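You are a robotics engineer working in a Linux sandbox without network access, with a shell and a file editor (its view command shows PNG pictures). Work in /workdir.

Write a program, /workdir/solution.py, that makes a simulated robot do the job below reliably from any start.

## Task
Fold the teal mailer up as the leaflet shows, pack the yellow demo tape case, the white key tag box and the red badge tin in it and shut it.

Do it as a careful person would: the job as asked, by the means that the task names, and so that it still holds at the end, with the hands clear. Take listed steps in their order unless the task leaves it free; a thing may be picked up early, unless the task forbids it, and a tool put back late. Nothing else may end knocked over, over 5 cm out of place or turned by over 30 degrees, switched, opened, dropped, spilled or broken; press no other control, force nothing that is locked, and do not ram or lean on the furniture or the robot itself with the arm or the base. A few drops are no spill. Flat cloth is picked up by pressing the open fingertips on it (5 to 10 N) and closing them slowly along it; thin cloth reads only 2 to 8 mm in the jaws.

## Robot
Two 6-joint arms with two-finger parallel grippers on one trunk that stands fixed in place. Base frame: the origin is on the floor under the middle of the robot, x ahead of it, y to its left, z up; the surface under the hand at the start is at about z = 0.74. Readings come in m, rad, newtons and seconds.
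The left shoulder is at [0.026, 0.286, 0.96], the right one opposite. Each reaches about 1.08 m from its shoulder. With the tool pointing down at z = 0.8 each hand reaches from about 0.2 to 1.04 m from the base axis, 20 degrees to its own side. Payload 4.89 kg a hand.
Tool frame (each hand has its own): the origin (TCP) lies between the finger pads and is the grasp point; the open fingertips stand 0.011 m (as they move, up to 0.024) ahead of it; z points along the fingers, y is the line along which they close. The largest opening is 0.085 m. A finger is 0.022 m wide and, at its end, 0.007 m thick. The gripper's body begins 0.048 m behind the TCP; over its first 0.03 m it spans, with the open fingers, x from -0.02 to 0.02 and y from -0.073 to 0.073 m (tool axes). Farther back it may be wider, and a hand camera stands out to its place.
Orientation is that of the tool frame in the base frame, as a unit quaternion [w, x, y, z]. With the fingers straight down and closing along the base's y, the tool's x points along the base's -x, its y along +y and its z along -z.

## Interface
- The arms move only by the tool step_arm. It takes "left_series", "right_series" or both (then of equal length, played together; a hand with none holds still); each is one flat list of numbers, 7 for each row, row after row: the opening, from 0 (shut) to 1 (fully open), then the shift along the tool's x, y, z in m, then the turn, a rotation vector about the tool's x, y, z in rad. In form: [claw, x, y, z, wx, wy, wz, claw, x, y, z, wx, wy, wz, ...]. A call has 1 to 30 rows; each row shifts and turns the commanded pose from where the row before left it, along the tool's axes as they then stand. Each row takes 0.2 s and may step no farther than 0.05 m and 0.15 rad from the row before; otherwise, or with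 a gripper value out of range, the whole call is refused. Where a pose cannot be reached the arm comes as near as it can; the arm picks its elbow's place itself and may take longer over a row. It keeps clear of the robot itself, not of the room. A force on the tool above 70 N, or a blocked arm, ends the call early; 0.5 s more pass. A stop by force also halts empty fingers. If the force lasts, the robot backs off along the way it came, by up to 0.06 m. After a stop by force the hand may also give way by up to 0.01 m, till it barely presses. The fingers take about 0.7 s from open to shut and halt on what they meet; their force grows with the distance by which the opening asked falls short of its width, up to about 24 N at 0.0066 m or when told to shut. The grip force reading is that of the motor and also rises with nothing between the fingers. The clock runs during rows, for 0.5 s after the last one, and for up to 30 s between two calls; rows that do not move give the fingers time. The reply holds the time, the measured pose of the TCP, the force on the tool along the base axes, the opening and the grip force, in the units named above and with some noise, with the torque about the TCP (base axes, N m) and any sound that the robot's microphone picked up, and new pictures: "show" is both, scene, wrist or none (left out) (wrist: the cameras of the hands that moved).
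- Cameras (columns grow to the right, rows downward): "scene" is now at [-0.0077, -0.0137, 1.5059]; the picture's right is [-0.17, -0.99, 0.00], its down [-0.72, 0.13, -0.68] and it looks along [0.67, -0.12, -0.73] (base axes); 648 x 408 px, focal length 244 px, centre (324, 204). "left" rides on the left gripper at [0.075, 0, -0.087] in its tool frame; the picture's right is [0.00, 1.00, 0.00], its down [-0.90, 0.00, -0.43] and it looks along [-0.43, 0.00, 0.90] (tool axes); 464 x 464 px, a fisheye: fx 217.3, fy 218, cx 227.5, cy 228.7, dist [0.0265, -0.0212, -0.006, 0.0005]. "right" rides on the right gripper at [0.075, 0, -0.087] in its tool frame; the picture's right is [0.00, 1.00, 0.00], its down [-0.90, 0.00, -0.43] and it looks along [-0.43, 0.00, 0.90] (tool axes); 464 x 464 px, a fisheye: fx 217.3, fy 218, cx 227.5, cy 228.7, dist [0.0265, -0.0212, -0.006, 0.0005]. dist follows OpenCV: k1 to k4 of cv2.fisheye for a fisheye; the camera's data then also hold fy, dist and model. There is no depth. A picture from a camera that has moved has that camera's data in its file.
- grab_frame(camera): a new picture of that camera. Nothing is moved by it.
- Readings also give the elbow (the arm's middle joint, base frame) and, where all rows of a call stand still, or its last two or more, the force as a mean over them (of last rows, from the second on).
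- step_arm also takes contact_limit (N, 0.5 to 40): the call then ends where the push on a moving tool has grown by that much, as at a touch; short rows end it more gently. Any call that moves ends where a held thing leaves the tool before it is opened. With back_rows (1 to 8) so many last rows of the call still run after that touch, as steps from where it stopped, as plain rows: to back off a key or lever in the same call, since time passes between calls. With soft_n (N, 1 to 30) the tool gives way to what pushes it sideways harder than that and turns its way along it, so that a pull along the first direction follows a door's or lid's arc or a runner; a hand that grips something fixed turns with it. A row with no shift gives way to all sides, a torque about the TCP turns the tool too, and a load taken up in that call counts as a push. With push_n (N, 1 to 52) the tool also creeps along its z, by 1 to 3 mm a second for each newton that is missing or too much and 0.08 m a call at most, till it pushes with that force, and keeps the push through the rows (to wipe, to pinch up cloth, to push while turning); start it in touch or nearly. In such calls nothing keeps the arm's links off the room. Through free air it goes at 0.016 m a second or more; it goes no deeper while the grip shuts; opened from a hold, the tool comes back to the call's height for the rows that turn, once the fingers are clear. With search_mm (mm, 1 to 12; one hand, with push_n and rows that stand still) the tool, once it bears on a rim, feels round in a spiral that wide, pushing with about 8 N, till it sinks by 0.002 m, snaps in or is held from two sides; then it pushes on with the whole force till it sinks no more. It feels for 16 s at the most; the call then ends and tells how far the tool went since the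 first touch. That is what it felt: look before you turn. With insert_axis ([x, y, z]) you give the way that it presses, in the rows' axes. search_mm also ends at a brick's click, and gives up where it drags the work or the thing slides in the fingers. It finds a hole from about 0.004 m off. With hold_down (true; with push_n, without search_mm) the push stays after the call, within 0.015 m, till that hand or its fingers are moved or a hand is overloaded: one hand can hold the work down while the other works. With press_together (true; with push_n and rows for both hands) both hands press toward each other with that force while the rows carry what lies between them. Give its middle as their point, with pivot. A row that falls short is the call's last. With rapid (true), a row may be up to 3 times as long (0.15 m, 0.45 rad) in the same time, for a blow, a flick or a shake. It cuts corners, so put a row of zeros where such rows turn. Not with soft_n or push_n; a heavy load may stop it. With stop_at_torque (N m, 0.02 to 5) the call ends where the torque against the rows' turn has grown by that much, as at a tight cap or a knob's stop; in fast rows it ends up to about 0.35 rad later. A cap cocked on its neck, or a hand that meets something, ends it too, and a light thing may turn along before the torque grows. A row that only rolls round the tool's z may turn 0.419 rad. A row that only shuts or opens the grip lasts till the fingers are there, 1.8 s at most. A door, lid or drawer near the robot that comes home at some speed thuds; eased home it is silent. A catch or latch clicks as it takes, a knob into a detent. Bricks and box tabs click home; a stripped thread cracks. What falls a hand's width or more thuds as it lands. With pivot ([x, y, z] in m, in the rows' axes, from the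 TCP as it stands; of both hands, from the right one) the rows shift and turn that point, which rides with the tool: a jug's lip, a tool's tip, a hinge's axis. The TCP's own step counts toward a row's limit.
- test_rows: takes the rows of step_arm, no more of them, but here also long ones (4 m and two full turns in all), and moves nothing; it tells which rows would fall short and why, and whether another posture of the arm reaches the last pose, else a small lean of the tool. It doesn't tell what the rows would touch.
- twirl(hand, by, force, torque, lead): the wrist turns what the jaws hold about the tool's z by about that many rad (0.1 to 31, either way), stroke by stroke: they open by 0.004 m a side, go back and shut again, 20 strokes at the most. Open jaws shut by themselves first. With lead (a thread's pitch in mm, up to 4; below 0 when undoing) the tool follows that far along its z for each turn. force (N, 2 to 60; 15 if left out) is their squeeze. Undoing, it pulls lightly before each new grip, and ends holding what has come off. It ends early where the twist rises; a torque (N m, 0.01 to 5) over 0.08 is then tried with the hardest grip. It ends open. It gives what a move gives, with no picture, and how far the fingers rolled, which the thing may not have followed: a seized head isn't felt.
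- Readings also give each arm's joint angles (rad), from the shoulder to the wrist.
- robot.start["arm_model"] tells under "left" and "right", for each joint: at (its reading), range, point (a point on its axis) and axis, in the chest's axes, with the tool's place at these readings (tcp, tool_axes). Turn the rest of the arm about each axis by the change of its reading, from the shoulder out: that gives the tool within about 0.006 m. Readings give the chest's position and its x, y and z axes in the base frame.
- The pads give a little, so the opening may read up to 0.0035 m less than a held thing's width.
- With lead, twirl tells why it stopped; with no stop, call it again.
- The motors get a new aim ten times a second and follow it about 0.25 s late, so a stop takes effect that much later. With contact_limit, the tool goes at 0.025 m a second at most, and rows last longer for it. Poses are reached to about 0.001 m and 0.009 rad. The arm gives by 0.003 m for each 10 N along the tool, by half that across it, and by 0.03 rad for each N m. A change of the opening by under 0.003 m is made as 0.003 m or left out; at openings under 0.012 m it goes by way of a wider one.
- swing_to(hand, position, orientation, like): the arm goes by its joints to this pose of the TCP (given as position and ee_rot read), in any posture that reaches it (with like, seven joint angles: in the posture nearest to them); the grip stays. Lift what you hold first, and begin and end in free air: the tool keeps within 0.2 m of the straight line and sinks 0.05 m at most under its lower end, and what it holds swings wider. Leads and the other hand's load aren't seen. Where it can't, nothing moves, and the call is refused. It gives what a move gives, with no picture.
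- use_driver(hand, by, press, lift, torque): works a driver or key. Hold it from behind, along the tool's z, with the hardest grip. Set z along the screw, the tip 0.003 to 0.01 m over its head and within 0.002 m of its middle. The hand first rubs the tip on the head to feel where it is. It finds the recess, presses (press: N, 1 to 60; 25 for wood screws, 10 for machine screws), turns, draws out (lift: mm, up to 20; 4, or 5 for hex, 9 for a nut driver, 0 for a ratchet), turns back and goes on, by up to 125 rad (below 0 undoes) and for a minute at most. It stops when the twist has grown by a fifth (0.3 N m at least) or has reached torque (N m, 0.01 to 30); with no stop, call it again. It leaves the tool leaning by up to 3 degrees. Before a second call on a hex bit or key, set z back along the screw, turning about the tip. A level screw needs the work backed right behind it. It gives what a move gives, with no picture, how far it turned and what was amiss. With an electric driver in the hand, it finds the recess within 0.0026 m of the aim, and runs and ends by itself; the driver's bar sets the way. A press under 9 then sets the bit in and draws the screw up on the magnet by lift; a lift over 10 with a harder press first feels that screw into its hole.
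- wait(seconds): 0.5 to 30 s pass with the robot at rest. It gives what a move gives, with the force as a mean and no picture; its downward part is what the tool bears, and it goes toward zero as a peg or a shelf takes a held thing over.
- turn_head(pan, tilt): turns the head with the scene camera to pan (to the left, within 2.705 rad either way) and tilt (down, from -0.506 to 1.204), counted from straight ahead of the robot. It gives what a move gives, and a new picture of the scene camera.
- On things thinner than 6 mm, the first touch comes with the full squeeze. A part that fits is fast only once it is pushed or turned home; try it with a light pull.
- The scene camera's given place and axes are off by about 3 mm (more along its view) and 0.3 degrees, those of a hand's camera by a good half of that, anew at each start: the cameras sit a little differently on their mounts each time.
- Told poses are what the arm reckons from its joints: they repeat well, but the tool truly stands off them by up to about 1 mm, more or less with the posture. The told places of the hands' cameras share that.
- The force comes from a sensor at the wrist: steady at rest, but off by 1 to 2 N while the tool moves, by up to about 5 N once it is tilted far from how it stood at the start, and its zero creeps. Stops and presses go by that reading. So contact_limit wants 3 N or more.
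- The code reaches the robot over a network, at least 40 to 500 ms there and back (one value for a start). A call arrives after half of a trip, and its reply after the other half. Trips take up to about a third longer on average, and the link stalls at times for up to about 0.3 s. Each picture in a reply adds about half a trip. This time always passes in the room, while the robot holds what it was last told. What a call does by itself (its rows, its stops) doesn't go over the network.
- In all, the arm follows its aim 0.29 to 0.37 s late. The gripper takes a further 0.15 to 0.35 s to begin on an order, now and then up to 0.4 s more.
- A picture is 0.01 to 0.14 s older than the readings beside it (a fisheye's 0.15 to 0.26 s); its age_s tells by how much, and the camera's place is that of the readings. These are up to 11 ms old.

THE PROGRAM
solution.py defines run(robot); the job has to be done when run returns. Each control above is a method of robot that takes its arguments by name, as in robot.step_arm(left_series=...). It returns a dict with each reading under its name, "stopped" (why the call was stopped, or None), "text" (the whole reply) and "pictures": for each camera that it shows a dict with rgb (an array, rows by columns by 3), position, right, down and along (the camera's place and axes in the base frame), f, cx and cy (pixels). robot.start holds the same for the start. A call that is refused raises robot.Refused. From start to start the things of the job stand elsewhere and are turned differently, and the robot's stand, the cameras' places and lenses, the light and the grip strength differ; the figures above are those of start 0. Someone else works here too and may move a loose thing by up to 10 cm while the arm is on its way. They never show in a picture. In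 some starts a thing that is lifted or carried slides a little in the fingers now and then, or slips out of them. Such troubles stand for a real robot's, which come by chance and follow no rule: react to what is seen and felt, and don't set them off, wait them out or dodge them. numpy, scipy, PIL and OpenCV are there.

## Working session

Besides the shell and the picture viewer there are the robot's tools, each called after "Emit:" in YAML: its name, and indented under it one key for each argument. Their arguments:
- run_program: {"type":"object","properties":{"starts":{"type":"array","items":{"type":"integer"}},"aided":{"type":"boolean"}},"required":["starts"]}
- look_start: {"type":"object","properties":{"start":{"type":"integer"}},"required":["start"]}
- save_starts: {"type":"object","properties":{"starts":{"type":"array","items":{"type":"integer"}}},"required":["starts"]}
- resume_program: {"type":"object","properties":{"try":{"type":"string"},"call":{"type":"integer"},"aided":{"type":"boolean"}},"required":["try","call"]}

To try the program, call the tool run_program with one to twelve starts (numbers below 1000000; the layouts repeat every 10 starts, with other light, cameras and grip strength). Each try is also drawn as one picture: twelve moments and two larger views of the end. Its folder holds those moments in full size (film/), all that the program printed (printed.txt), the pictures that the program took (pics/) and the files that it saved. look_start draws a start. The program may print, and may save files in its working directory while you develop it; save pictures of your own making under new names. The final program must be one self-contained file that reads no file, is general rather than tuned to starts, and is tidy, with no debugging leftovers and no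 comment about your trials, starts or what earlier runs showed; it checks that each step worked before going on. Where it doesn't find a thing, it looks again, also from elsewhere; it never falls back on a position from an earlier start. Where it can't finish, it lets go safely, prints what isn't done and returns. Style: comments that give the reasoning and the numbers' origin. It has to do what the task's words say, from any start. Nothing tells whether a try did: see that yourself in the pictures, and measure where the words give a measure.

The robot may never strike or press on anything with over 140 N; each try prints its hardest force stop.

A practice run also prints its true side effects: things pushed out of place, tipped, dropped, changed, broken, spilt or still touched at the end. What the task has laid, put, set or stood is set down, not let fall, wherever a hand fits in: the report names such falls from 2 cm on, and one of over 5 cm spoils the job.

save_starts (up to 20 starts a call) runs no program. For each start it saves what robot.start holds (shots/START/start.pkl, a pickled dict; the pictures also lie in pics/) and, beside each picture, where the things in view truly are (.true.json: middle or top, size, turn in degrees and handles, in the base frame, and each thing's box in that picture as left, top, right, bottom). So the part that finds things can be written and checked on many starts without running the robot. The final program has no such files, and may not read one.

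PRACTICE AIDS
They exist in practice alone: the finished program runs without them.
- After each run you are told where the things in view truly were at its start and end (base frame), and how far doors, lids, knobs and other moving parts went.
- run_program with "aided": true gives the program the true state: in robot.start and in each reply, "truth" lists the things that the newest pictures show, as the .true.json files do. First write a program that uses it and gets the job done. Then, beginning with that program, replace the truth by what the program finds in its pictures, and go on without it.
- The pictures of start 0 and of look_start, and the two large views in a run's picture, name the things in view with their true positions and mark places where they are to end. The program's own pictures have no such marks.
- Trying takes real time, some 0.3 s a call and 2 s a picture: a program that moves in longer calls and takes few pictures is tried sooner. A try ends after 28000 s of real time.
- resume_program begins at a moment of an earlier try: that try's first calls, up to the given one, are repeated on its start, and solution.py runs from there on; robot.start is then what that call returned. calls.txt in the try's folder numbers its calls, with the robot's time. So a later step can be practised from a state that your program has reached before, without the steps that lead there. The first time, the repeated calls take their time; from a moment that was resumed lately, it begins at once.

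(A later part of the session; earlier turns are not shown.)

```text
truly, parts that move: teal mailer right front ear turns from 90 (shut) to 0 (open) degrees: -0 at the start, -22.8 to 166.1 on the way, 89.5 at the end; teal mailer front wall turns from 90 (shut) to 0 (open) degrees: 0 at the start, -2.6 to 146.3 on the way, 89.6 at the end; teal mailer right outer wall turns from 90 (shut) to 0 (open) degrees: -0 at the start, -0 to 90.3 on the way, 89.6 at the end; teal mailer right wall top turns from 90 (shut) to 0 (open) degrees: 0 at the start, -1.2 to 98.2 on the way, 89.7 at the end; teal mailer right inner wall turns from 90 (shut) to 0 (open) degrees: 0 at the start, 0 to 110.1 on the way, 89.7 at the end; teal mailer left inner wall turns from 90 (shut) to 0 (open) degrees: 0 at the start, 0 to 108.3 on the way, 87.8 at the end; teal mailer left wall top turns from 90 (shut) to 0 (open) degrees: 0 at the start, -0.9 to 99.6 on the way, 91.6 at the end; teal mailer right back ear turns from 90 (shut) to 0 (open) degrees: 0 at the start, -76.8 to 147.2 on the way, 89.6 at the end
The mailer is folded, packed and shut.

start 1011: the program ran to its end; ended at 898 s after 419 calls; force stops 0; side effects: none; picture: runs/079_start1011/film.png
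truly, at the start (base frame, m): teal mailer middle [0.788, -0.257, 0.741], turned -115.0 degrees; yellow demo tape case middle [0.89, 0.075, 0.783], turned -90.0 degrees; teal mailer inside top [0.792, -0.258, 0.743], turned -115.0 degrees; white key tag box middle [0.707, 0.029, 0.757], turned 59.0 degrees; red badge tin middle [0.81, 0.075, 0.758], turned -90.0 degrees; teal mailer right front ear middle [0.655, -0.324, 0.741], turned to -0.0 degrees (shut 90.0, open 0.0); teal mailer front wall middle [0.702, -0.218, 0.741], turned to 0.0 degrees (shut 90.0, open 0.0); teal mailer right outer wall middle [0.734, -0.374, 0.741], turned to -0.0 degrees (shut 90.0, open 0.0); teal mailer right wall top middle [0.718, -0.41, 0.741], turned to 0.0 degrees (shut 90.0, open 0.0); teal mailer right inner wall middle [0.702, -0.444, 0.741], turned to 0.0 degrees (shut 90.0, open 0.0); order board middle [0.8, 0.075, 0.744], turned -90.0 degrees; teal mailer left front ear middle [0.752, -0.112, 0.741], turned to -0.0 degrees (shut 90.0, open 0.0); teal mailer right back ear middle [0.824, -0.401, 0.741], turned to 0.0 degrees (shut 90.0, open 0.0)
truly, at the end (base frame, m): teal mailer left wall top middle [0.704, -0.113, 0.812], turned to 91.7 degrees (shut 90.0, open 0.0); teal mailer right wall top middle [0.7, -0.293, 0.813], turned to 89.3 degrees (shut 90.0, open 0.0); order board middle [0.8, 0.075, 0.744], turned -90.0 degrees; teal mailer left outer wall middle [0.704, -0.109, 0.777], turned to 89.6 degrees (shut 90.0, open 0.0); teal mailer right outer wall middle [0.7, -0.296, 0.777], turned to 89.6 degrees (shut 90.0, open 0.0); teal mailer left lid wing middle [0.704, -0.12, 0.787], turned to 89.1 degrees (shut 90.0, open 0.0); teal mailer right lid wing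 middle [0.701, -0.284, 0.787], turned to 91.5 degrees (shut 90.0, open 0.0); teal mailer lid middle [0.703, -0.203, 0.813], turned to 88.8 degrees (shut 90.0, open 0.0); teal mailer back wall middle [0.761, -0.204, 0.777], turned to 90.5 degrees (shut 90.0, open 0.0); yellow patch plug middle [0.912, 0.178, 0.754], turned -90.0 degrees; teal mailer tuck flap middle [0.646, -0.202, 0.782], turned to 90.8 degrees (shut 90.0, open 0.0); teal mailer front wall middle [0.643, -0.202, 0.777], turned to 89.5 degrees (shut 90.0, open 0.0); green patch plug middle [0.912, 0.218, 0.754], turned -90.0 degrees; red patch plug middle [0.912, 0.258, 0.754], turned -90.0 degrees; blue patch plug middle [0.912, 0.298, 0.754], turned -90.0 degrees; yellow patch lead middle [1.045, 0.178, 0.752]
truly, parts that move: teal mailer right front ear turns from 90 (shut) to 0 (open) degrees: -0 at the start, -15.8 to 165.5 on the way, 89.5 at the end; teal mailer front wall turns from 90 (shut) to 0 (open) degrees: 0 at the start, -2.4 to 143.6 on the way, 89.5 at the end; teal mailer right outer wall turns from 90 (shut) to 0 (open) degrees: -0 at the start, -0 to 90.3 on the way, 89.6 at the end; teal mailer right wall top turns from 90 (shut) to 0 (open) degrees: 0 at the start, -1.2 to 99.2 on the way, 89.3 at the end; teal mailer right inner wall turns from 90 (shut) to 0 (open) degrees: 0 at the start, 0 to 109.6 on the way, 90.1 at the end; teal mailer left front ear turns from 90 (shut) to 0 (open) degrees: -0 at the start, -15.8 to 165.1 on the way, 90 at the end; teal mailer right back ear turns from 90 (shut) to 0 (open) degrees: 0 at the start, -77.1 to 149.2 on the way, 89.6 at the end; teal mailer left outer wall turns from 90 (shut) to 0 (open) degrees: -0 at the start, -0 to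 90.3 on the way, 89.6 at the end
The mailer is folded, packed and shut.
```

```bash
cd /workdir; cmp solution.py bak/final_079.py && echo same; ls runs | tail -14; ls runs/079_start1000 runs/079_start1000/pics | head -80; cat /tmp/pre.py; cat tools/dv.py
```

```text
same
077_start74
078_start109
079_start1000
079_start1001
079_start1002
079_start1003
079_start1004
079_start1005
079_start1006
079_start1007
079_start1008
079_start1009
079_start1010
079_start1011
runs/079_start1000:
calls.txt
film
film.png
pics
printed.txt
solution.py

runs/079_start1000/pics:
000_left.json
000_left.png
000_right.json
000_right.png
000_scene.json
000_scene.png
003_left.json
003_left.png
004_right.json
004_right.png
005_scene.json
005_scene.png
009_left.json
009_left.png
010_right.json
010_right.png
016_left.json
016_left.png
017_right.json
017_right.png
023_left.json
023_left.png
024_right.json
024_right.png
062_left.json
062_left.png
063_right.json
063_right.png
090_left.json
090_left.png
091_right.json
091_right.png
098_right.json
098_right.png
107_right.json
107_right.png
115_right.json
115_right.png
122_left.json
122_left.png
123_right.json
123_right.png
130_left.json
130_left.png
138_left.json
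138_left.png
146_left.json
146_left.png
163_left.json
163_left.png
175_left.json
175_left.png
176_right.json
176_right.png
183_right.json
183_right.png
200_right.json
200_right.png
214_left.json
214_left.png
215_right.json
215_right.png
219_left.json
219_left.png
220_scene.json
220_scene.png
223_left.json
223_left.png
226_right.json
226_right.png
230_left.json
for f in ('dv','lay','cases'): exec(open(f'/workdir/tools/{f}.py').read())
import time
import sys,glob,re,json; sys.path.insert(0,'/workdir/tools')
exec(open('/workdir/src/a_model.py').read()+open('/workdir/src/b_vision.py').read())
from vw import load,save
np.set_printoptions(precision=1,suppress=True,linewidth=200)
def V(run,n):
    f=sorted(glob.glob(f'/workdir/runs/{run}*/pics/{n:03d}_*.png'))[-1]; return View(load(f))
def outline(im,cover,col):
    cv2.drawContours(im,cv2.findContours(np.uint8(cover),cv2.RETR_LIST,1)[0],-1,col,1)
def crop(v,im,P,r=70,k=3):
    c=np.int32(v.project(np.array(P,float))); im=np.pad(im,((300,300),(300,300),(0,0)))
    c=np.clip(c,-200,660)
    return cv2.resize(im[c[1]+300-r:c[1]+300+r,c[0]+300-r:c[0]+300+r],None,fx=k,fy=k,interpolation=cv2.INTER_NEAREST)
def grid(T,n,p='/workdir/pics/s.png'):
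    T=list(T)
    while len(T)%n: T.append(T[0]*0)
    save(p,np.vstack([np.hstack(T[i:i+n]) for i in range(0,len(T),n)]))
def dataset():
    out=[]
    for d in sorted(glob.glob('/workdir/runs/044_*')):
        fs=sorted(glob.glob(d+'/pics/*.png'))[3:]; T=json.loads(open(d+'/truth.txt').readlines()[-1])['T']
        L=[Lying(Frame(*(1000*vec(*T[th.name]['centre'][:2])),749,T[th.name]['yaw']),size) for th,size in zip(THINGS,((109,17,69),KEY_BOX,TIN))]
        b=T['order board']; m=T['teal mailer']
        out.append(dict(name=d[-2:],views=[View(load(f)) for f in fs],true=L,board=Frame(*(1000*vec(*b['centre'][:2])),740,b['yaw']),blank=Frame(*(1000*vec(*m['centre'][:2])),740,m['yaw'])))
    return out
def shots(run):
    """(call, View, true frame, true folds) of every grab of an aided dev run"""
    d=glob.glob(f'/workdir/runs/{run}*')[0]; fs=[f for f in sorted(glob.glob(d+'/pics/*.png')) if not f.split('/')[-1].startswith('000')]
    out=[]
    for l,f in zip(open(d+'/truth.txt'),fs):
        j=json.loads(l); T=j['T']; m=T['teal mailer']
        folds={n.replace('teal mailer ','').replace('lid wing','wing').replace('tuck flap','flap'):t['now'] for n,t in T.items() if 'now' in t}
        out.append((j['n'],f,Frame(*(1000*vec(*m['centre'][:2])),740,m['yaw']),folds,T))
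    return out
def overlay(v,frame,folds,col=(255,0,255),im=None):
    im=np.uint8(v.rgb).copy() if im is None else im; outline(im,v.mailer_cover(frame,mailer_faces(folds)),col); return im
def tealmap(v):
    return np.uint8(np.dstack([128-127*v.teal,128+127*v.teal,128+0*v.teal]))
```

```bash
cd /workdir; for d in runs/079_*; do echo "== $d $(wc -l < $d/calls.txt)"; cat $d/printed.txt; grep -i -E "left the tool|thud|stop" $d/calls.txt | head -5; done; head -20 runs/079_start1004/calls.txt
```

```text
== runs/079_start1000 409
The mailer is folded, packed and shut.
== runs/079_start1001 423
The mailer is folded, packed and shut.
== runs/079_start1002 410
The mailer is folded, packed and shut.
== runs/079_start1003 445
The mailer is folded, packed and shut.
== runs/079_start1004 461
The mailer is folded, packed and shut.
== runs/079_start1005 411
The mailer is folded, packed and shut.
== runs/079_start1006 411
The mailer is folded, packed and shut.
== runs/079_start1007 409
The mailer is folded, packed and shut.
== runs/079_start1008 413
The mailer is folded, packed and shut.
== runs/079_start1009 411
The mailer is folded, packed and shut.
== runs/079_start1010 409
The mailer is folded, packed and shut.
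== runs/079_start1011 419
The mailer is folded, packed and shut.
1 1.6 s step_arm
2 3.0 s wait
3 3.3 s grab_frame
4 3.8 s grab_frame
5 6.9 s turn_head
6 21.5 s step_arm
7 24.6 s step_arm
8 25.9 s wait
9 26.3 s grab_frame
10 30.7 s step_arm
11 31.9 s step_arm
12 34.1 s step_arm
13 35.4 s wait
14 35.8 s grab_frame
15 36.3 s grab_frame
16 39.4 s step_arm
17 40.7 s wait
18 41.1 s grab_frame
19 41.6 s grab_frame
20 43.7 s step_arm
```

```bash
cd /workdir; for d in runs/079_start1000 runs/079_start1003 runs/079_start1004 runs/079_start1001 runs/079_start1011; do echo $d; ls $d/pics/*.png | xargs -n1 basename | awk -F_ '$1>210' | sed 's/.png//' | tr '\n' ' '; echo; done; grep -n "^def \|^class \|    def " solution.py | sed -n 1,200p
```

```text
runs/079_start1000
214_left 215_right 219_left 220_scene 223_left 226_right 230_left 235_left 242_right 246_right 255_left 258_left 262_right 266_left 267_scene 270_left 273_right 277_left 282_left 289_right 293_right 301_left 304_left 309_right 313_left 314_scene 317_left 320_right 324_left 329_left 335_right 340_right 348_left 351_left 355_right 359_left 360_right 367_left 375_left 382_left 383_right 389_right 398_right 410_right 417_left 418_right 425_left 440_left 441_right 444_left 445_right 455_left 456_right 
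runs/079_start1003
220_left 221_right 225_left 226_scene 229_left 232_right 236_left 241_left 248_right 252_right 261_left 264_left 268_right 272_left 273_scene 276_left 279_right 283_left 288_left 295_right 299_right 307_left 310_left 315_right 319_left 320_scene 323_left 326_right 330_left 335_left 341_right 349_left 350_scene 353_left 356_right 360_left 365_left 371_right 375_right 384_left 387_left 391_right 395_left 396_right 403_left 411_left 417_left 418_right 425_right 433_right 446_right 452_left 453_right 461_left 478_left 479_right 482_left 483_right 492_left 493_right 
runs/079_start1004
212_right 228_right 242_left 243_right 248_left 249_scene 252_left 255_right 259_left 264_left 271_right 275_right 284_left 287_left 291_right 295_left 296_scene 299_left 302_right 306_left 311_left 321_left 322_scene 325_left 328_right 332_left 337_left 343_right 348_right 356_left 359_left 363_right 368_left 369_scene 372_left 375_right 379_left 384_left 390_right 394_right 403_left 406_left 410_right 414_left 415_right 421_left 430_left 436_left 437_right 444_right 452_right 465_right 471_left 472_right 479_left 496_left 497_right 500_left 501_right 511_left 512_right 
runs/079_start1001
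212_right 226_left 227_right 231_left 232_scene 235_left 238_right 242_left 247_left 254_right 258_right 266_left 269_left 274_right 278_left 279_scene 282_left 285_right 289_left 294_left 300_right 305_right 313_left 316_left 320_right 325_left 326_scene 329_left 332_right 336_left 341_left 347_right 351_right 360_left 363_left 367_right 371_left 372_right 379_left 387_left 394_left 395_right 401_right 409_right 422_right 428_left 429_right 437_left 454_left 455_right 458_left 459_right 468_left 469_right 
runs/079_start1011
224_left 225_right 230_left 231_scene 234_left 237_right 241_left 246_left 253_right 257_right 266_left 269_left 273_right 277_left 278_scene 281_left 284_right 288_left 293_left 300_right 304_right 312_left 315_left 320_right 324_left 325_scene 328_left 331_right 335_left 340_left 346_right 350_right 359_left 362_left 366_right 370_left 371_right 378_left 386_left 393_left 394_right 400_right 408_right 421_right 427_left 428_right 436_left 451_left 452_right 455_left 456_right 465_left 466_right 
21:class Trouble(Exception):
25:class Slipped(Trouble):
31:def vec(*values):
38:def cos(angle):
42:def sin(angle):
46:def unit(v):
50:def turn(angle, axis=(0, 0, 1)):
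54:def blend(first, second, share):
60:def wrap(angle, low, span=360):
64:def densely(corners, spacing):
71:class Frame:
74:    def __init__(self, x, y, z, yaw):
77:    def to_base(self, points):
80:    def from_base(self, points):
83:    def moved(self, u, v, w=0, yaw=0):
86:    def offset(self, other):
90:    def agrees(self, other, within, angle):
106:def blank_panels():
108:    def box(u0, u1, v0, v1):
137:def mailer_faces(folds):
149:class Lying:
154:    def covers(self, points, margin=0):
157:    def corners(self):
161:    def top(self):
164:    def overlaps(self, other):
169:    def distance(self, points):
180:class View:
183:    def __init__(self, picture):
199:    def edges(self):
216:    def edges_within(self, slack):
221:    def project(self, points):
233:    def plan(self, image, frame, reach, grain):
239:    def mailer_cover(self, frame, faces):
248:    def solid_cover(self, points):
253:    def disregard(self, lying):
259:def total(image, cover):
263:def climb(score, start, steps, halvings=5):
278:def best_of(found):
282:def peak(scores, frame, grain):
289:def search_shape(seen, middle, grain, outlines, yaws):
301:def search_blank(views, level):
308:def mailer_score(views, frame, folds):
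313:def mailer_match(views, frame, folds):
324:def fit_mailer(views, frame, folds, loose=(), free=(1, 1, 1)):
329:    def apply(x):
332:    def score(x):
345:def search_mailer(views, frame, folds):
352:def find_table_edge(view, level):
372:class Shape:
375:    def __init__(self, size, spacing):
391:    def likeness(self, view, edges, colour, places):
397:        def pixels(points):
410:def sample(image, pixels, *layer):
415:class Thing:
418:    def __init__(self, name, colour, sizes, yaws=range(0, 180, 10)):
421:    def search(self, views, area, reach, supports=(), hints=()):
448:def yellow(r, g, b):
456:def white(r, g, b):
461:def red(r, g, b):
466:def grey(r, g, b):
482:def tool(body, camera=FRONT):
489:def leaning(lean, azimuth=-90):
495:def leaning_aside(lean, side):
500:def tip_ahead(gap):
506:class Pose:
515:    def shifted(self, *by):
518:    def backed(self, by):
521:    def opened(self, gap):
524:    def hull(self):
538:class Crease:
541:    def __init__(self, point, flat, raised):
544:    def push(self, angle, out, axes, along=(0, 0, 0), off=0):
554:class Hand:
557:    def __init__(self, arms, name):
566:    def reading(self, name):
569:    def opening(self):
572:    def force(self):
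575:    def measured(self):
579:    def pose(self):
584:    def aim(self, pose):
590:    def rows(self, aims, step):
601:    def series(self, rows):
609:    def go(self, *path, step=45, rest=0):
612:    def feel(self, pose, limit=4, step=2):
616:    def press(self, force):
624:    def ease_off(self):
635:    def grip(self, width):
645:    def release(self, gap):
650:    def reaches(self, *path):
656:class Arms:
659:    def __init__(self, robot):
664:    def other(self, hand):
667:    def call(self, control, **arguments):
674:    def wait(self, seconds):
677:    def look(self, *hands):
682:    def glance(self, place):
687:    def go(self, paths, step=45, rest=0, **options):
721:    def check_holds(self, moving):
738:def slanted(angle):
743:def outward(angle):
748:class Job:
751:    def __init__(self, robot):
760:    def frame(self):
763:    def steps(self):
775:    def overviews(self):
782:    def blank_in(self, views):
789:    def find_blank(self):
793:    def survey(self):
810:    def find_board(self, views, area):
822:    def lookout(self, hand):
826:    def look_out(self, hands, further=0):
830:    def inspect(self, *creases, hands=None):
851:    def mailer_in(self, views, near, creases):
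864:    def tell_apart(self, hands, creases, *states):
870:    def fold(self, crease, rest, least, action):
882:    def place_blank(self):
896:    def blank_stayed(self, *hands):
901:    def swing_blank(self, beyond):
918:    def draw_blank(self):
923:        def corner(hand, clear, height, frame=None):
951:    def pin(self, hand, u, v, axes, force):
958:    def fold_end_walls(self):
963:    def raise_back_wall(self):
969:        def lifting(angle, out=218, u=45):
972:        def overbending(angle):
1005:    def raise_front_wall(self):
1011:        def lifting(angle):
1015:        def overbending(angle):
1038:    def take_wall(self, hand, grasp, width, approach):
1053:    def take_front_wall(self, hand):
1059:    def take_side_wall(self, hand):
1065:    def leave_wall(self, hand):
1071:    def slide_mailer(self, holder, goal):
1087:    def fold_ears(self):
1093:    def overbend_ear(self, hand, end, start, utmost):
1099:        def axes(angle):
1103:        def at(angle, off=0):
1113:    def fold_side_walls(self):
1122:    def lock_side_wall(self, hand):
1148:    def press_side_wall(self, hand):
1157:    def roll_side_wall(self, hand, flat):
1162:        def axes(lean):
1165:        def lifting(angle):
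1170:        def finger(u, w, lean, gap):
1194:    def contents(self, frame=None):
1197:    def walls(self):
1204:    def holds(self, frame):
1208:    def search(self, thing, views, place, reach, hints=()):
1214:    def look_inside(self):
1226:    def look_at(self, place):
1230:        def look_from(*aside):
1239:    def stray(self, view):
1248:    def find(self, thing, hints, lifted):
1278:    def grasps(self, lying):
1298:    def clearance(pose, solids):
1302:    def choose_grasp(self, thing):
1313:    def choose_spot(self, held, grasp):
1332:    def pack(self, thing):
1357:    def pick_up(self, thing, views, held, grasp):
1377:    def reach_down(self, held, grasp):
1386:    def has_shifted(self, thing, held):
1392:    def watch_mailer(self):
1396:    def put_in(self, held, grasp):
1399:        def carrying(u, v, bottom):
1426:    def fold_lid_panels(self):
1434:    def overbend_wing(self, hand):
1439:        def at(angle, off=0):
1450:    def flap_crease(lid):
1453:    def bend_flap(self):
1458:        def at(angle, out=42, gap=38):
1473:    def square_up(self):
1479:        def at(hand, off):
1489:    def shut_lid(self):
1503:    def tuck_flap(self, lid_rest, flap_rest):
1507:        def astride(lid, flap, slack=0):
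1516:        def by_far_finger(place, gap=78):
1548:    def press_lid(self):
1561:    def let_go(self):
1575:def run(robot):
```

View /workdir/runs/079_start1004/film.png

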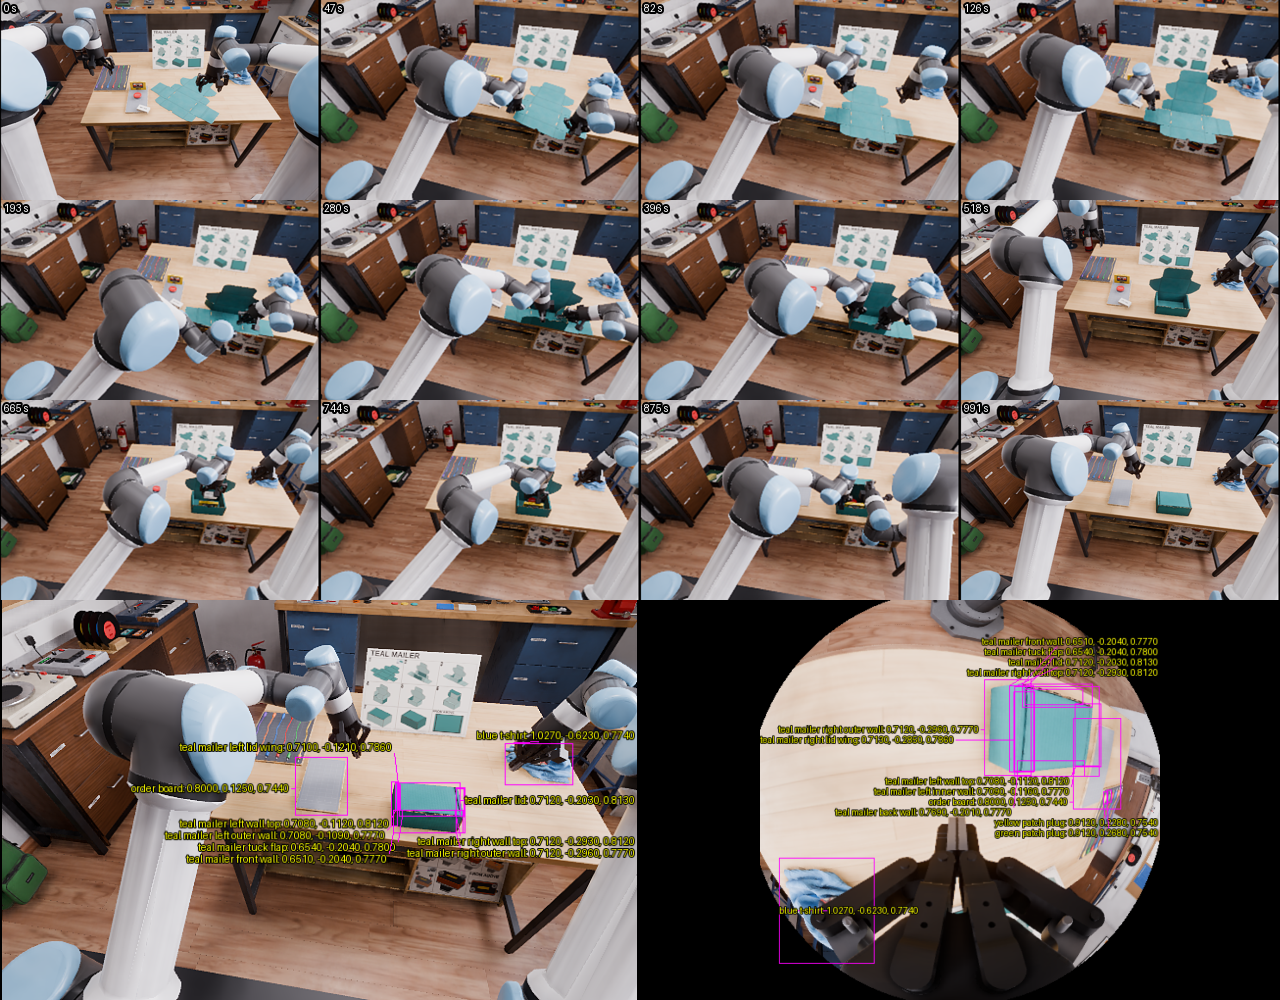

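```bash
cd /workdir; sed -n 1190,1425p solution.py
```

```text
        hand.go(*(finger(96 - gap, w, 0, gap) for gap, w in home for _ in range(3)))

    # ---- packing

    def contents(self, frame=None):
        return [Lying((frame or self.frame).moved(*offset), size) for offset, size in self.packed.values()]

    def walls(self):
        """The open mailer as solids: its four walls, the lid with its wings, and the flap."""
        parts = [(0, -HALF_V, (187, 3, 74)), (-WALL_U, 0, (12, 118, 74)), (WALL_U, 0, (12, 118, 74)),
                 (0, HALF_V + 3, (187, 9, 74)), (0, HALF_V + 3, (160, 9, 252))]
        return [Lying(self.frame.moved(u, v), size) for u, v, size in parts] + [
            Lying(self.frame.moved(0, HALF_V + 3, 76), (288, 9, 105))]

    def holds(self, frame):
        """Whether a place lies within the mailer's walls."""
        return Lying(self.frame, (170, 118, 0)).covers(frame.origin)

    def search(self, thing, views, place, reach, hints=()):
        """Searches these views for a thing round a place, on the table or on whatever lies there."""
        supports = [Lying(self.frame, (170, 118, CARD)), self.board, *self.contents()]
        area = Frame(*place.origin[:2], self.frame.origin[2], self.frame.yaw)
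        return thing.search(views, area, reach, supports, hints)

    def look_inside(self):
        """Views into the mailer from its left, where neither the lid nor the standing case is in the way."""
        hand, views = self.left, []
        beside = Pose(vec(-220, -15, 150), leaning(15, 180))
        if hand.pose.tip[0] < -150:
            hand.go(beside)
        for u in (-20, 30):
            hand.go(replace(beside, tip=vec(u, -12, 105)))
            views += self.arms.look(hand)
        hand.go(beside)
        return views

    def look_at(self, place):
        """Views from the left, from the head and from above: glare that blinds one of them spares the others."""
        hand = self.left

        def look_from(*aside):
            away = place.origin[:2] + aside - hand.first_axis
            post = hand.first_axis + unit(away) * min(np.linalg.norm(away), 820)    # its reach at this height
            hand.go(Pose(HIGH * UP, tool(UP), OPEN, Frame(*post, self.board.top(), -90)))
            return self.arms.look(hand)

        hand.go(hand.pose.shifted(0, 0, max(0, HIGH - 40 - hand.pose.tip[2])))
        return [*look_from(-30, 170), self.arms.glance(place), *look_from(0, 0)]

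    def stray(self, view):
        """A frame on the mailer's floor where there is something besides the packed things, or None."""
        for lying in self.contents():
            view.disregard(lying)
        floor, grain = self.frame.moved(0, 0, CARD + 10), 2
        uncovered = view.plan(np.float32(view.teal < -0.5), floor, (80, 50), grain)
        share, frame = peak(cv2.blur(uncovered, (30 // grain,) * 2), floor, grain)
        return frame.moved(0, 0, -10) if share > 0.8 else None

    def find(self, thing, hints, lifted):
        """Looks for a thing where it was last seen, then round the board, and round the mailer or, once lifted, in it.

        Returns how it lies and the views that show it; none if it is in the mailer, but too askew to be made out."""
        places = [self.last_seen[thing].frame] if thing in self.last_seen else []
        places += [self.board.frame, *(self.frame.moved(u, v) for u, v in ((0, 0), (-170, -70), (-170, 170))),
                   *(self.board.frame.moved(u, v) for u, v in ((0, -190), (-150, 0)))]
        mailer, floor = Lying(self.frame, (200, 140, 0)), Lying(self.edge.moved(0, -500), (3000, 1000, 0))
        barred, doubtful = [(mailer, -1), (floor, -1)], []
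        for place in places:
            if not (inside := self.holds(place)):
                views = self.look_at(place)
                certainty, lying = self.search(thing, views, place, (170, 170), hints + barred)
            elif lifted:
                views = self.look_inside()
                certainty, lying = self.search(thing, views, self.frame, (78, 54))
            else:
                continue
            if certainty > SURE:
                return lying, views
            if not inside:
                doubtful.append((certainty, lying, views))
            elif spot := self.stray(views[-1]):
                return Lying(spot, lying.size), []
        # A thing that lies tilted in glare can fall just short; the close look before the grasp settles that.
        certainty, *found = best_of(doubtful)
        if certainty < SURE - 0.1:
            raise Trouble('it is not to be seen')
        return found

    def grasps(self, lying):
        """The ways to take a thing, each as the thing turned so that the jaws close along its u, and the pose.

        The jaws' links, 145 mm across when wide open, fit into the mailer only lengthwise. So the key box is taken
        by its length, which leaves the front of the mailer to the case."""
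        (length, width, height), turned = lying.size, self.frame.offset(lying.frame)[3]
        if length == width:
            size, yaws = lying.size, np.arange(-120, 90, 30)
        elif length < OPEN - 8:
            size, yaws = lying.size, turned + vec(0, 180)
        else:
            size, yaws = (width, length, height), turned + vec(90, -90)
        # Leaning gives reach, and keeps the hand's body off the upright lid.
        for lean, yaw in itertools.product((16, 28) if size[0] < 30 else (8,), sorted(wrap(yaws, -180), key=abs)):
            if -150 < yaw < 85:     # from beyond these the wrist's travel would not last to the mailer
                frame = Frame(*lying.frame.origin, self.frame.yaw + yaw)
                gap = min(OPEN, size[0] + (12 if self.holds(frame) else 24))
                yield Lying(frame, size), Pose(vec(0, 0, max(4, height - 20)), leaning(lean), gap, frame)

    @staticmethod
    def clearance(pose, solids):
        points = pose.frame.to_base(pose.hull())
        return min((solid.distance(points) for solid in solids), default=np.inf)

    def choose_grasp(self, thing):
        """The thing as it would be held and the grasp with the most room, or None if the hand cannot get at it."""
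        others = [lying for other, lying in self.last_seen.items() if other is not thing and other not in self.packed]
        solids, best = self.walls() + self.contents() + others, None
        most = -3 if self.holds(self.last_seen[thing].frame) else 0     # the mailer gives way to a finger's graze
        for held, grasp in self.grasps(self.last_seen[thing]):
            room = min(10, *(self.clearance(grasp.backed(by), solids) for by in (0, 50, 100)))
            if room > most and self.left.reaches(grasp.backed(100), grasp):
                most, best = room, (held, grasp)
        return best

    def choose_spot(self, held, grasp):
        """Where to set a thing down, midway between the side walls: its v, the height of its support and its turn.

        The case stands along the front, short of where the flap comes down; the flat things are stacked behind it.
        A case that has fallen flat goes in lengthwise, against the back wall."""
        width, length, height = held.size
        yaw, depth = (-90, width) if width < 30 else (0, length)
        wish = -28 if width < 30 else 19
        places = range(round(depth / 2) - 46, 54 - round(depth / 2)) or [5]
        for v in sorted(places, key=lambda v: abs(v - wish)):
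            spot = Lying(self.frame.moved(0, v, CARD, yaw), held.size)
            under = max((other for other in self.contents() if spot.overlaps(other)), key=Lying.top, default=None)
            floor = under.top() - self.frame.origin[2] if under else CARD
            hand = replace(grasp, gap=width + 9, frame=self.frame.moved(0, v, floor, yaw))
            if (floor + height < LID_HINGE and (not under or under.covers(spot.frame.origin, -4))
                    and self.clearance(hand, self.contents()) > 2):
                return v, floor, yaw
        raise Trouble('there is no room for it in the mailer')

    def pack(self, thing):
        """Ends when the thing is seen in the mailer. One that slips is taken again, wherever the hand fits in."""
        hand, hints, lifted, set_down = self.left, [(self.board, 0.1)], False, False
        for _ in range(8):
            lying, views = self.find(thing, hints, lifted)
            self.last_seen[thing] = lying
            self.watch_mailer()
            choice = views and not (set_down and self.holds(lying.frame)) and self.choose_grasp(thing)
            if not choice and self.holds(lying.frame):
                self.packed[thing] = self.frame.offset(lying.frame), lying.size
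                return
            if not (taken := choice and self.pick_up(thing, views, *choice)):
                hints.append((Lying(lying.frame, (50, 50, 0)), -0.12))      # that may have been something else
                continue
            hints, lifted = [], True
            try:
                self.put_in(*taken)
                set_down = True
                self.last_seen[thing] = replace(lying, frame=self.frame)
            except Slipped:
                self.last_seen[thing] = replace(lying, frame=self.frame.moved(*hand.pose.tip[:2]))
                hand.gripping = False
                hand.go(hand.pose.opened(0).backed(80))
        raise Trouble('the hand cannot get at it, or keeps losing it')

    def pick_up(self, thing, views, held, grasp):
        """Returns the thing as held and the grasp, or None if it was not there to be taken."""
        hand, near = self.left, grasp.backed(95 - grasp.tip[2] / 2)
        hand.go(near.shifted(0, 0, HIGH - 40 - near.tip[2]), near)
        if not self.holds(held.frame):
            # The close view outweighs the earlier ones, which only settle what it leaves open.
            close, = self.arms.look(hand)
            close.weight = 2 * len(views)
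            certainty, self.last_seen[thing] = self.search(thing, [*views, close], held.frame, (42, 42))
            if certainty < SURE or not (choice := self.choose_grasp(thing)):
                return None
            held, grasp = choice
        hand.go(grasp.backed(held.size[2] - grasp.tip[2] + 15), step=20)
        if self.reach_down(held, grasp) and not self.has_shifted(thing, held):
            if hand.grip(held.size[0]):
                return held, grasp
            hand.release(grasp.gap)
        hand.go(hand.pose.backed(80))
        return None

    def reach_down(self, held, grasp):
        """Feels its way to the grasp. Just short of it, it is the support that is met; higher up, the thing itself."""
        hand = self.left
        if not hand.feel(grasp, 5, step=5):
            return True
        short = held.frame.from_base(self.frame.to_base(hand.pose.tip))[2] - grasp.tip[2]
        hand.go(hand.pose.backed(3))
        return short < 8

    def has_shifted(self, thing, held):
        """Whether the thing is seen out of the jaws' middle; taken by its end, it would not go into the mailer."""
        middle = Lying(held.frame, (24, 24, 0))
        certainty, lying = self.search(thing, self.arms.look(self.left), held.frame, (60, 60), [(middle, 0.1)])
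        return certainty > SURE + 0.15 and not middle.covers(lying.frame.origin)

    def watch_mailer(self):
        """The idle right hand keeps track of the mailer, which nothing holds during packing."""
        self.inspect(hands=[self.right])

    def put_in(self, held, grasp):
        hand, (v, floor, yaw) = self.left, self.choose_spot(held, grasp)

        def carrying(u, v, bottom):
            return replace(grasp, frame=self.frame.moved(u, v, bottom, yaw))

        # The way leads round the lid's left wing, with the thing 25 mm above the walls.
        hand.go(hand.pose.shifted(0, 0, 40), step=20)
        way = [hand.pose.shifted(0, 0, 60 - self.frame.offset(held.frame)[2])]
        if not self.holds(held.frame):
            aside = min(-240, way[0].tip[0])
            way += [replace(way[0], tip=vec(aside, *way[0].tip[1:])), carrying(aside, -15, 100)]
        hand.go(*way, step=30)
        self.watch_mailer()
        hand.go(carrying(0, min(v, 0) - 5 * (v > 0), 100), step=30)
        self.watch_mailer()
        for place in (v, v + 8, v - 8):
            hand.go(carrying(0, place - 4 * (place > 10), 88), step=12, rest=1)
            if not hand.feel(carrying(0, place, floor + 12), 5, step=5):
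                hand.feel(carrying(0, place, floor - 8), 3)
            # A thing that has slid down in the fingers lands a little early; on a wall or the case, 35 mm or more.
            if hand.pose.tip[2] - grasp.tip[2] < floor + 28:
                break
        else:
            raise Trouble('it does not go down into the mailer')
        hand.release(held.size[0] + 9)
        hand.go(hand.pose.backed(100 - 0.6 * grasp.tip[2]), step=15)

    # ---- the lid
```

```bash
cd /workdir; cat > /tmp/sheet.py <<'E'
import glob,os,cv2,numpy as np
T=[]
for d in sorted(glob.glob('/workdir/runs/079_*')):
    fs=sorted(glob.glob(d+'/pics/*.png')); names=[os.path.basename(f)[:-4] for f in fs]
    k=max(i for i,n in enumerate(names) if n.endswith('scene'))
    # after the last scene picture: left,right,left,left,right,right,left,left,...
    lefts=[i for i in range(k,len(fs)) if names[i].endswith('left')]
    i=lefts[4]
    im=cv2.imread(fs[i])[40:340,80:380].copy(); im=cv2.resize(im,(400,400))
    cv2.putText(im,d[-4:]+' '+names[i],(5,20),0,0.6,(255,0,255),2); T.append(im)
cv2.imwrite('/workdir/pics/inside079.png',np.vstack([np.hstack(T[i:i+4]) for i in range(0,12,4)]))
E
python3 /tmp/sheet.py
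```

```text
(no output)
```

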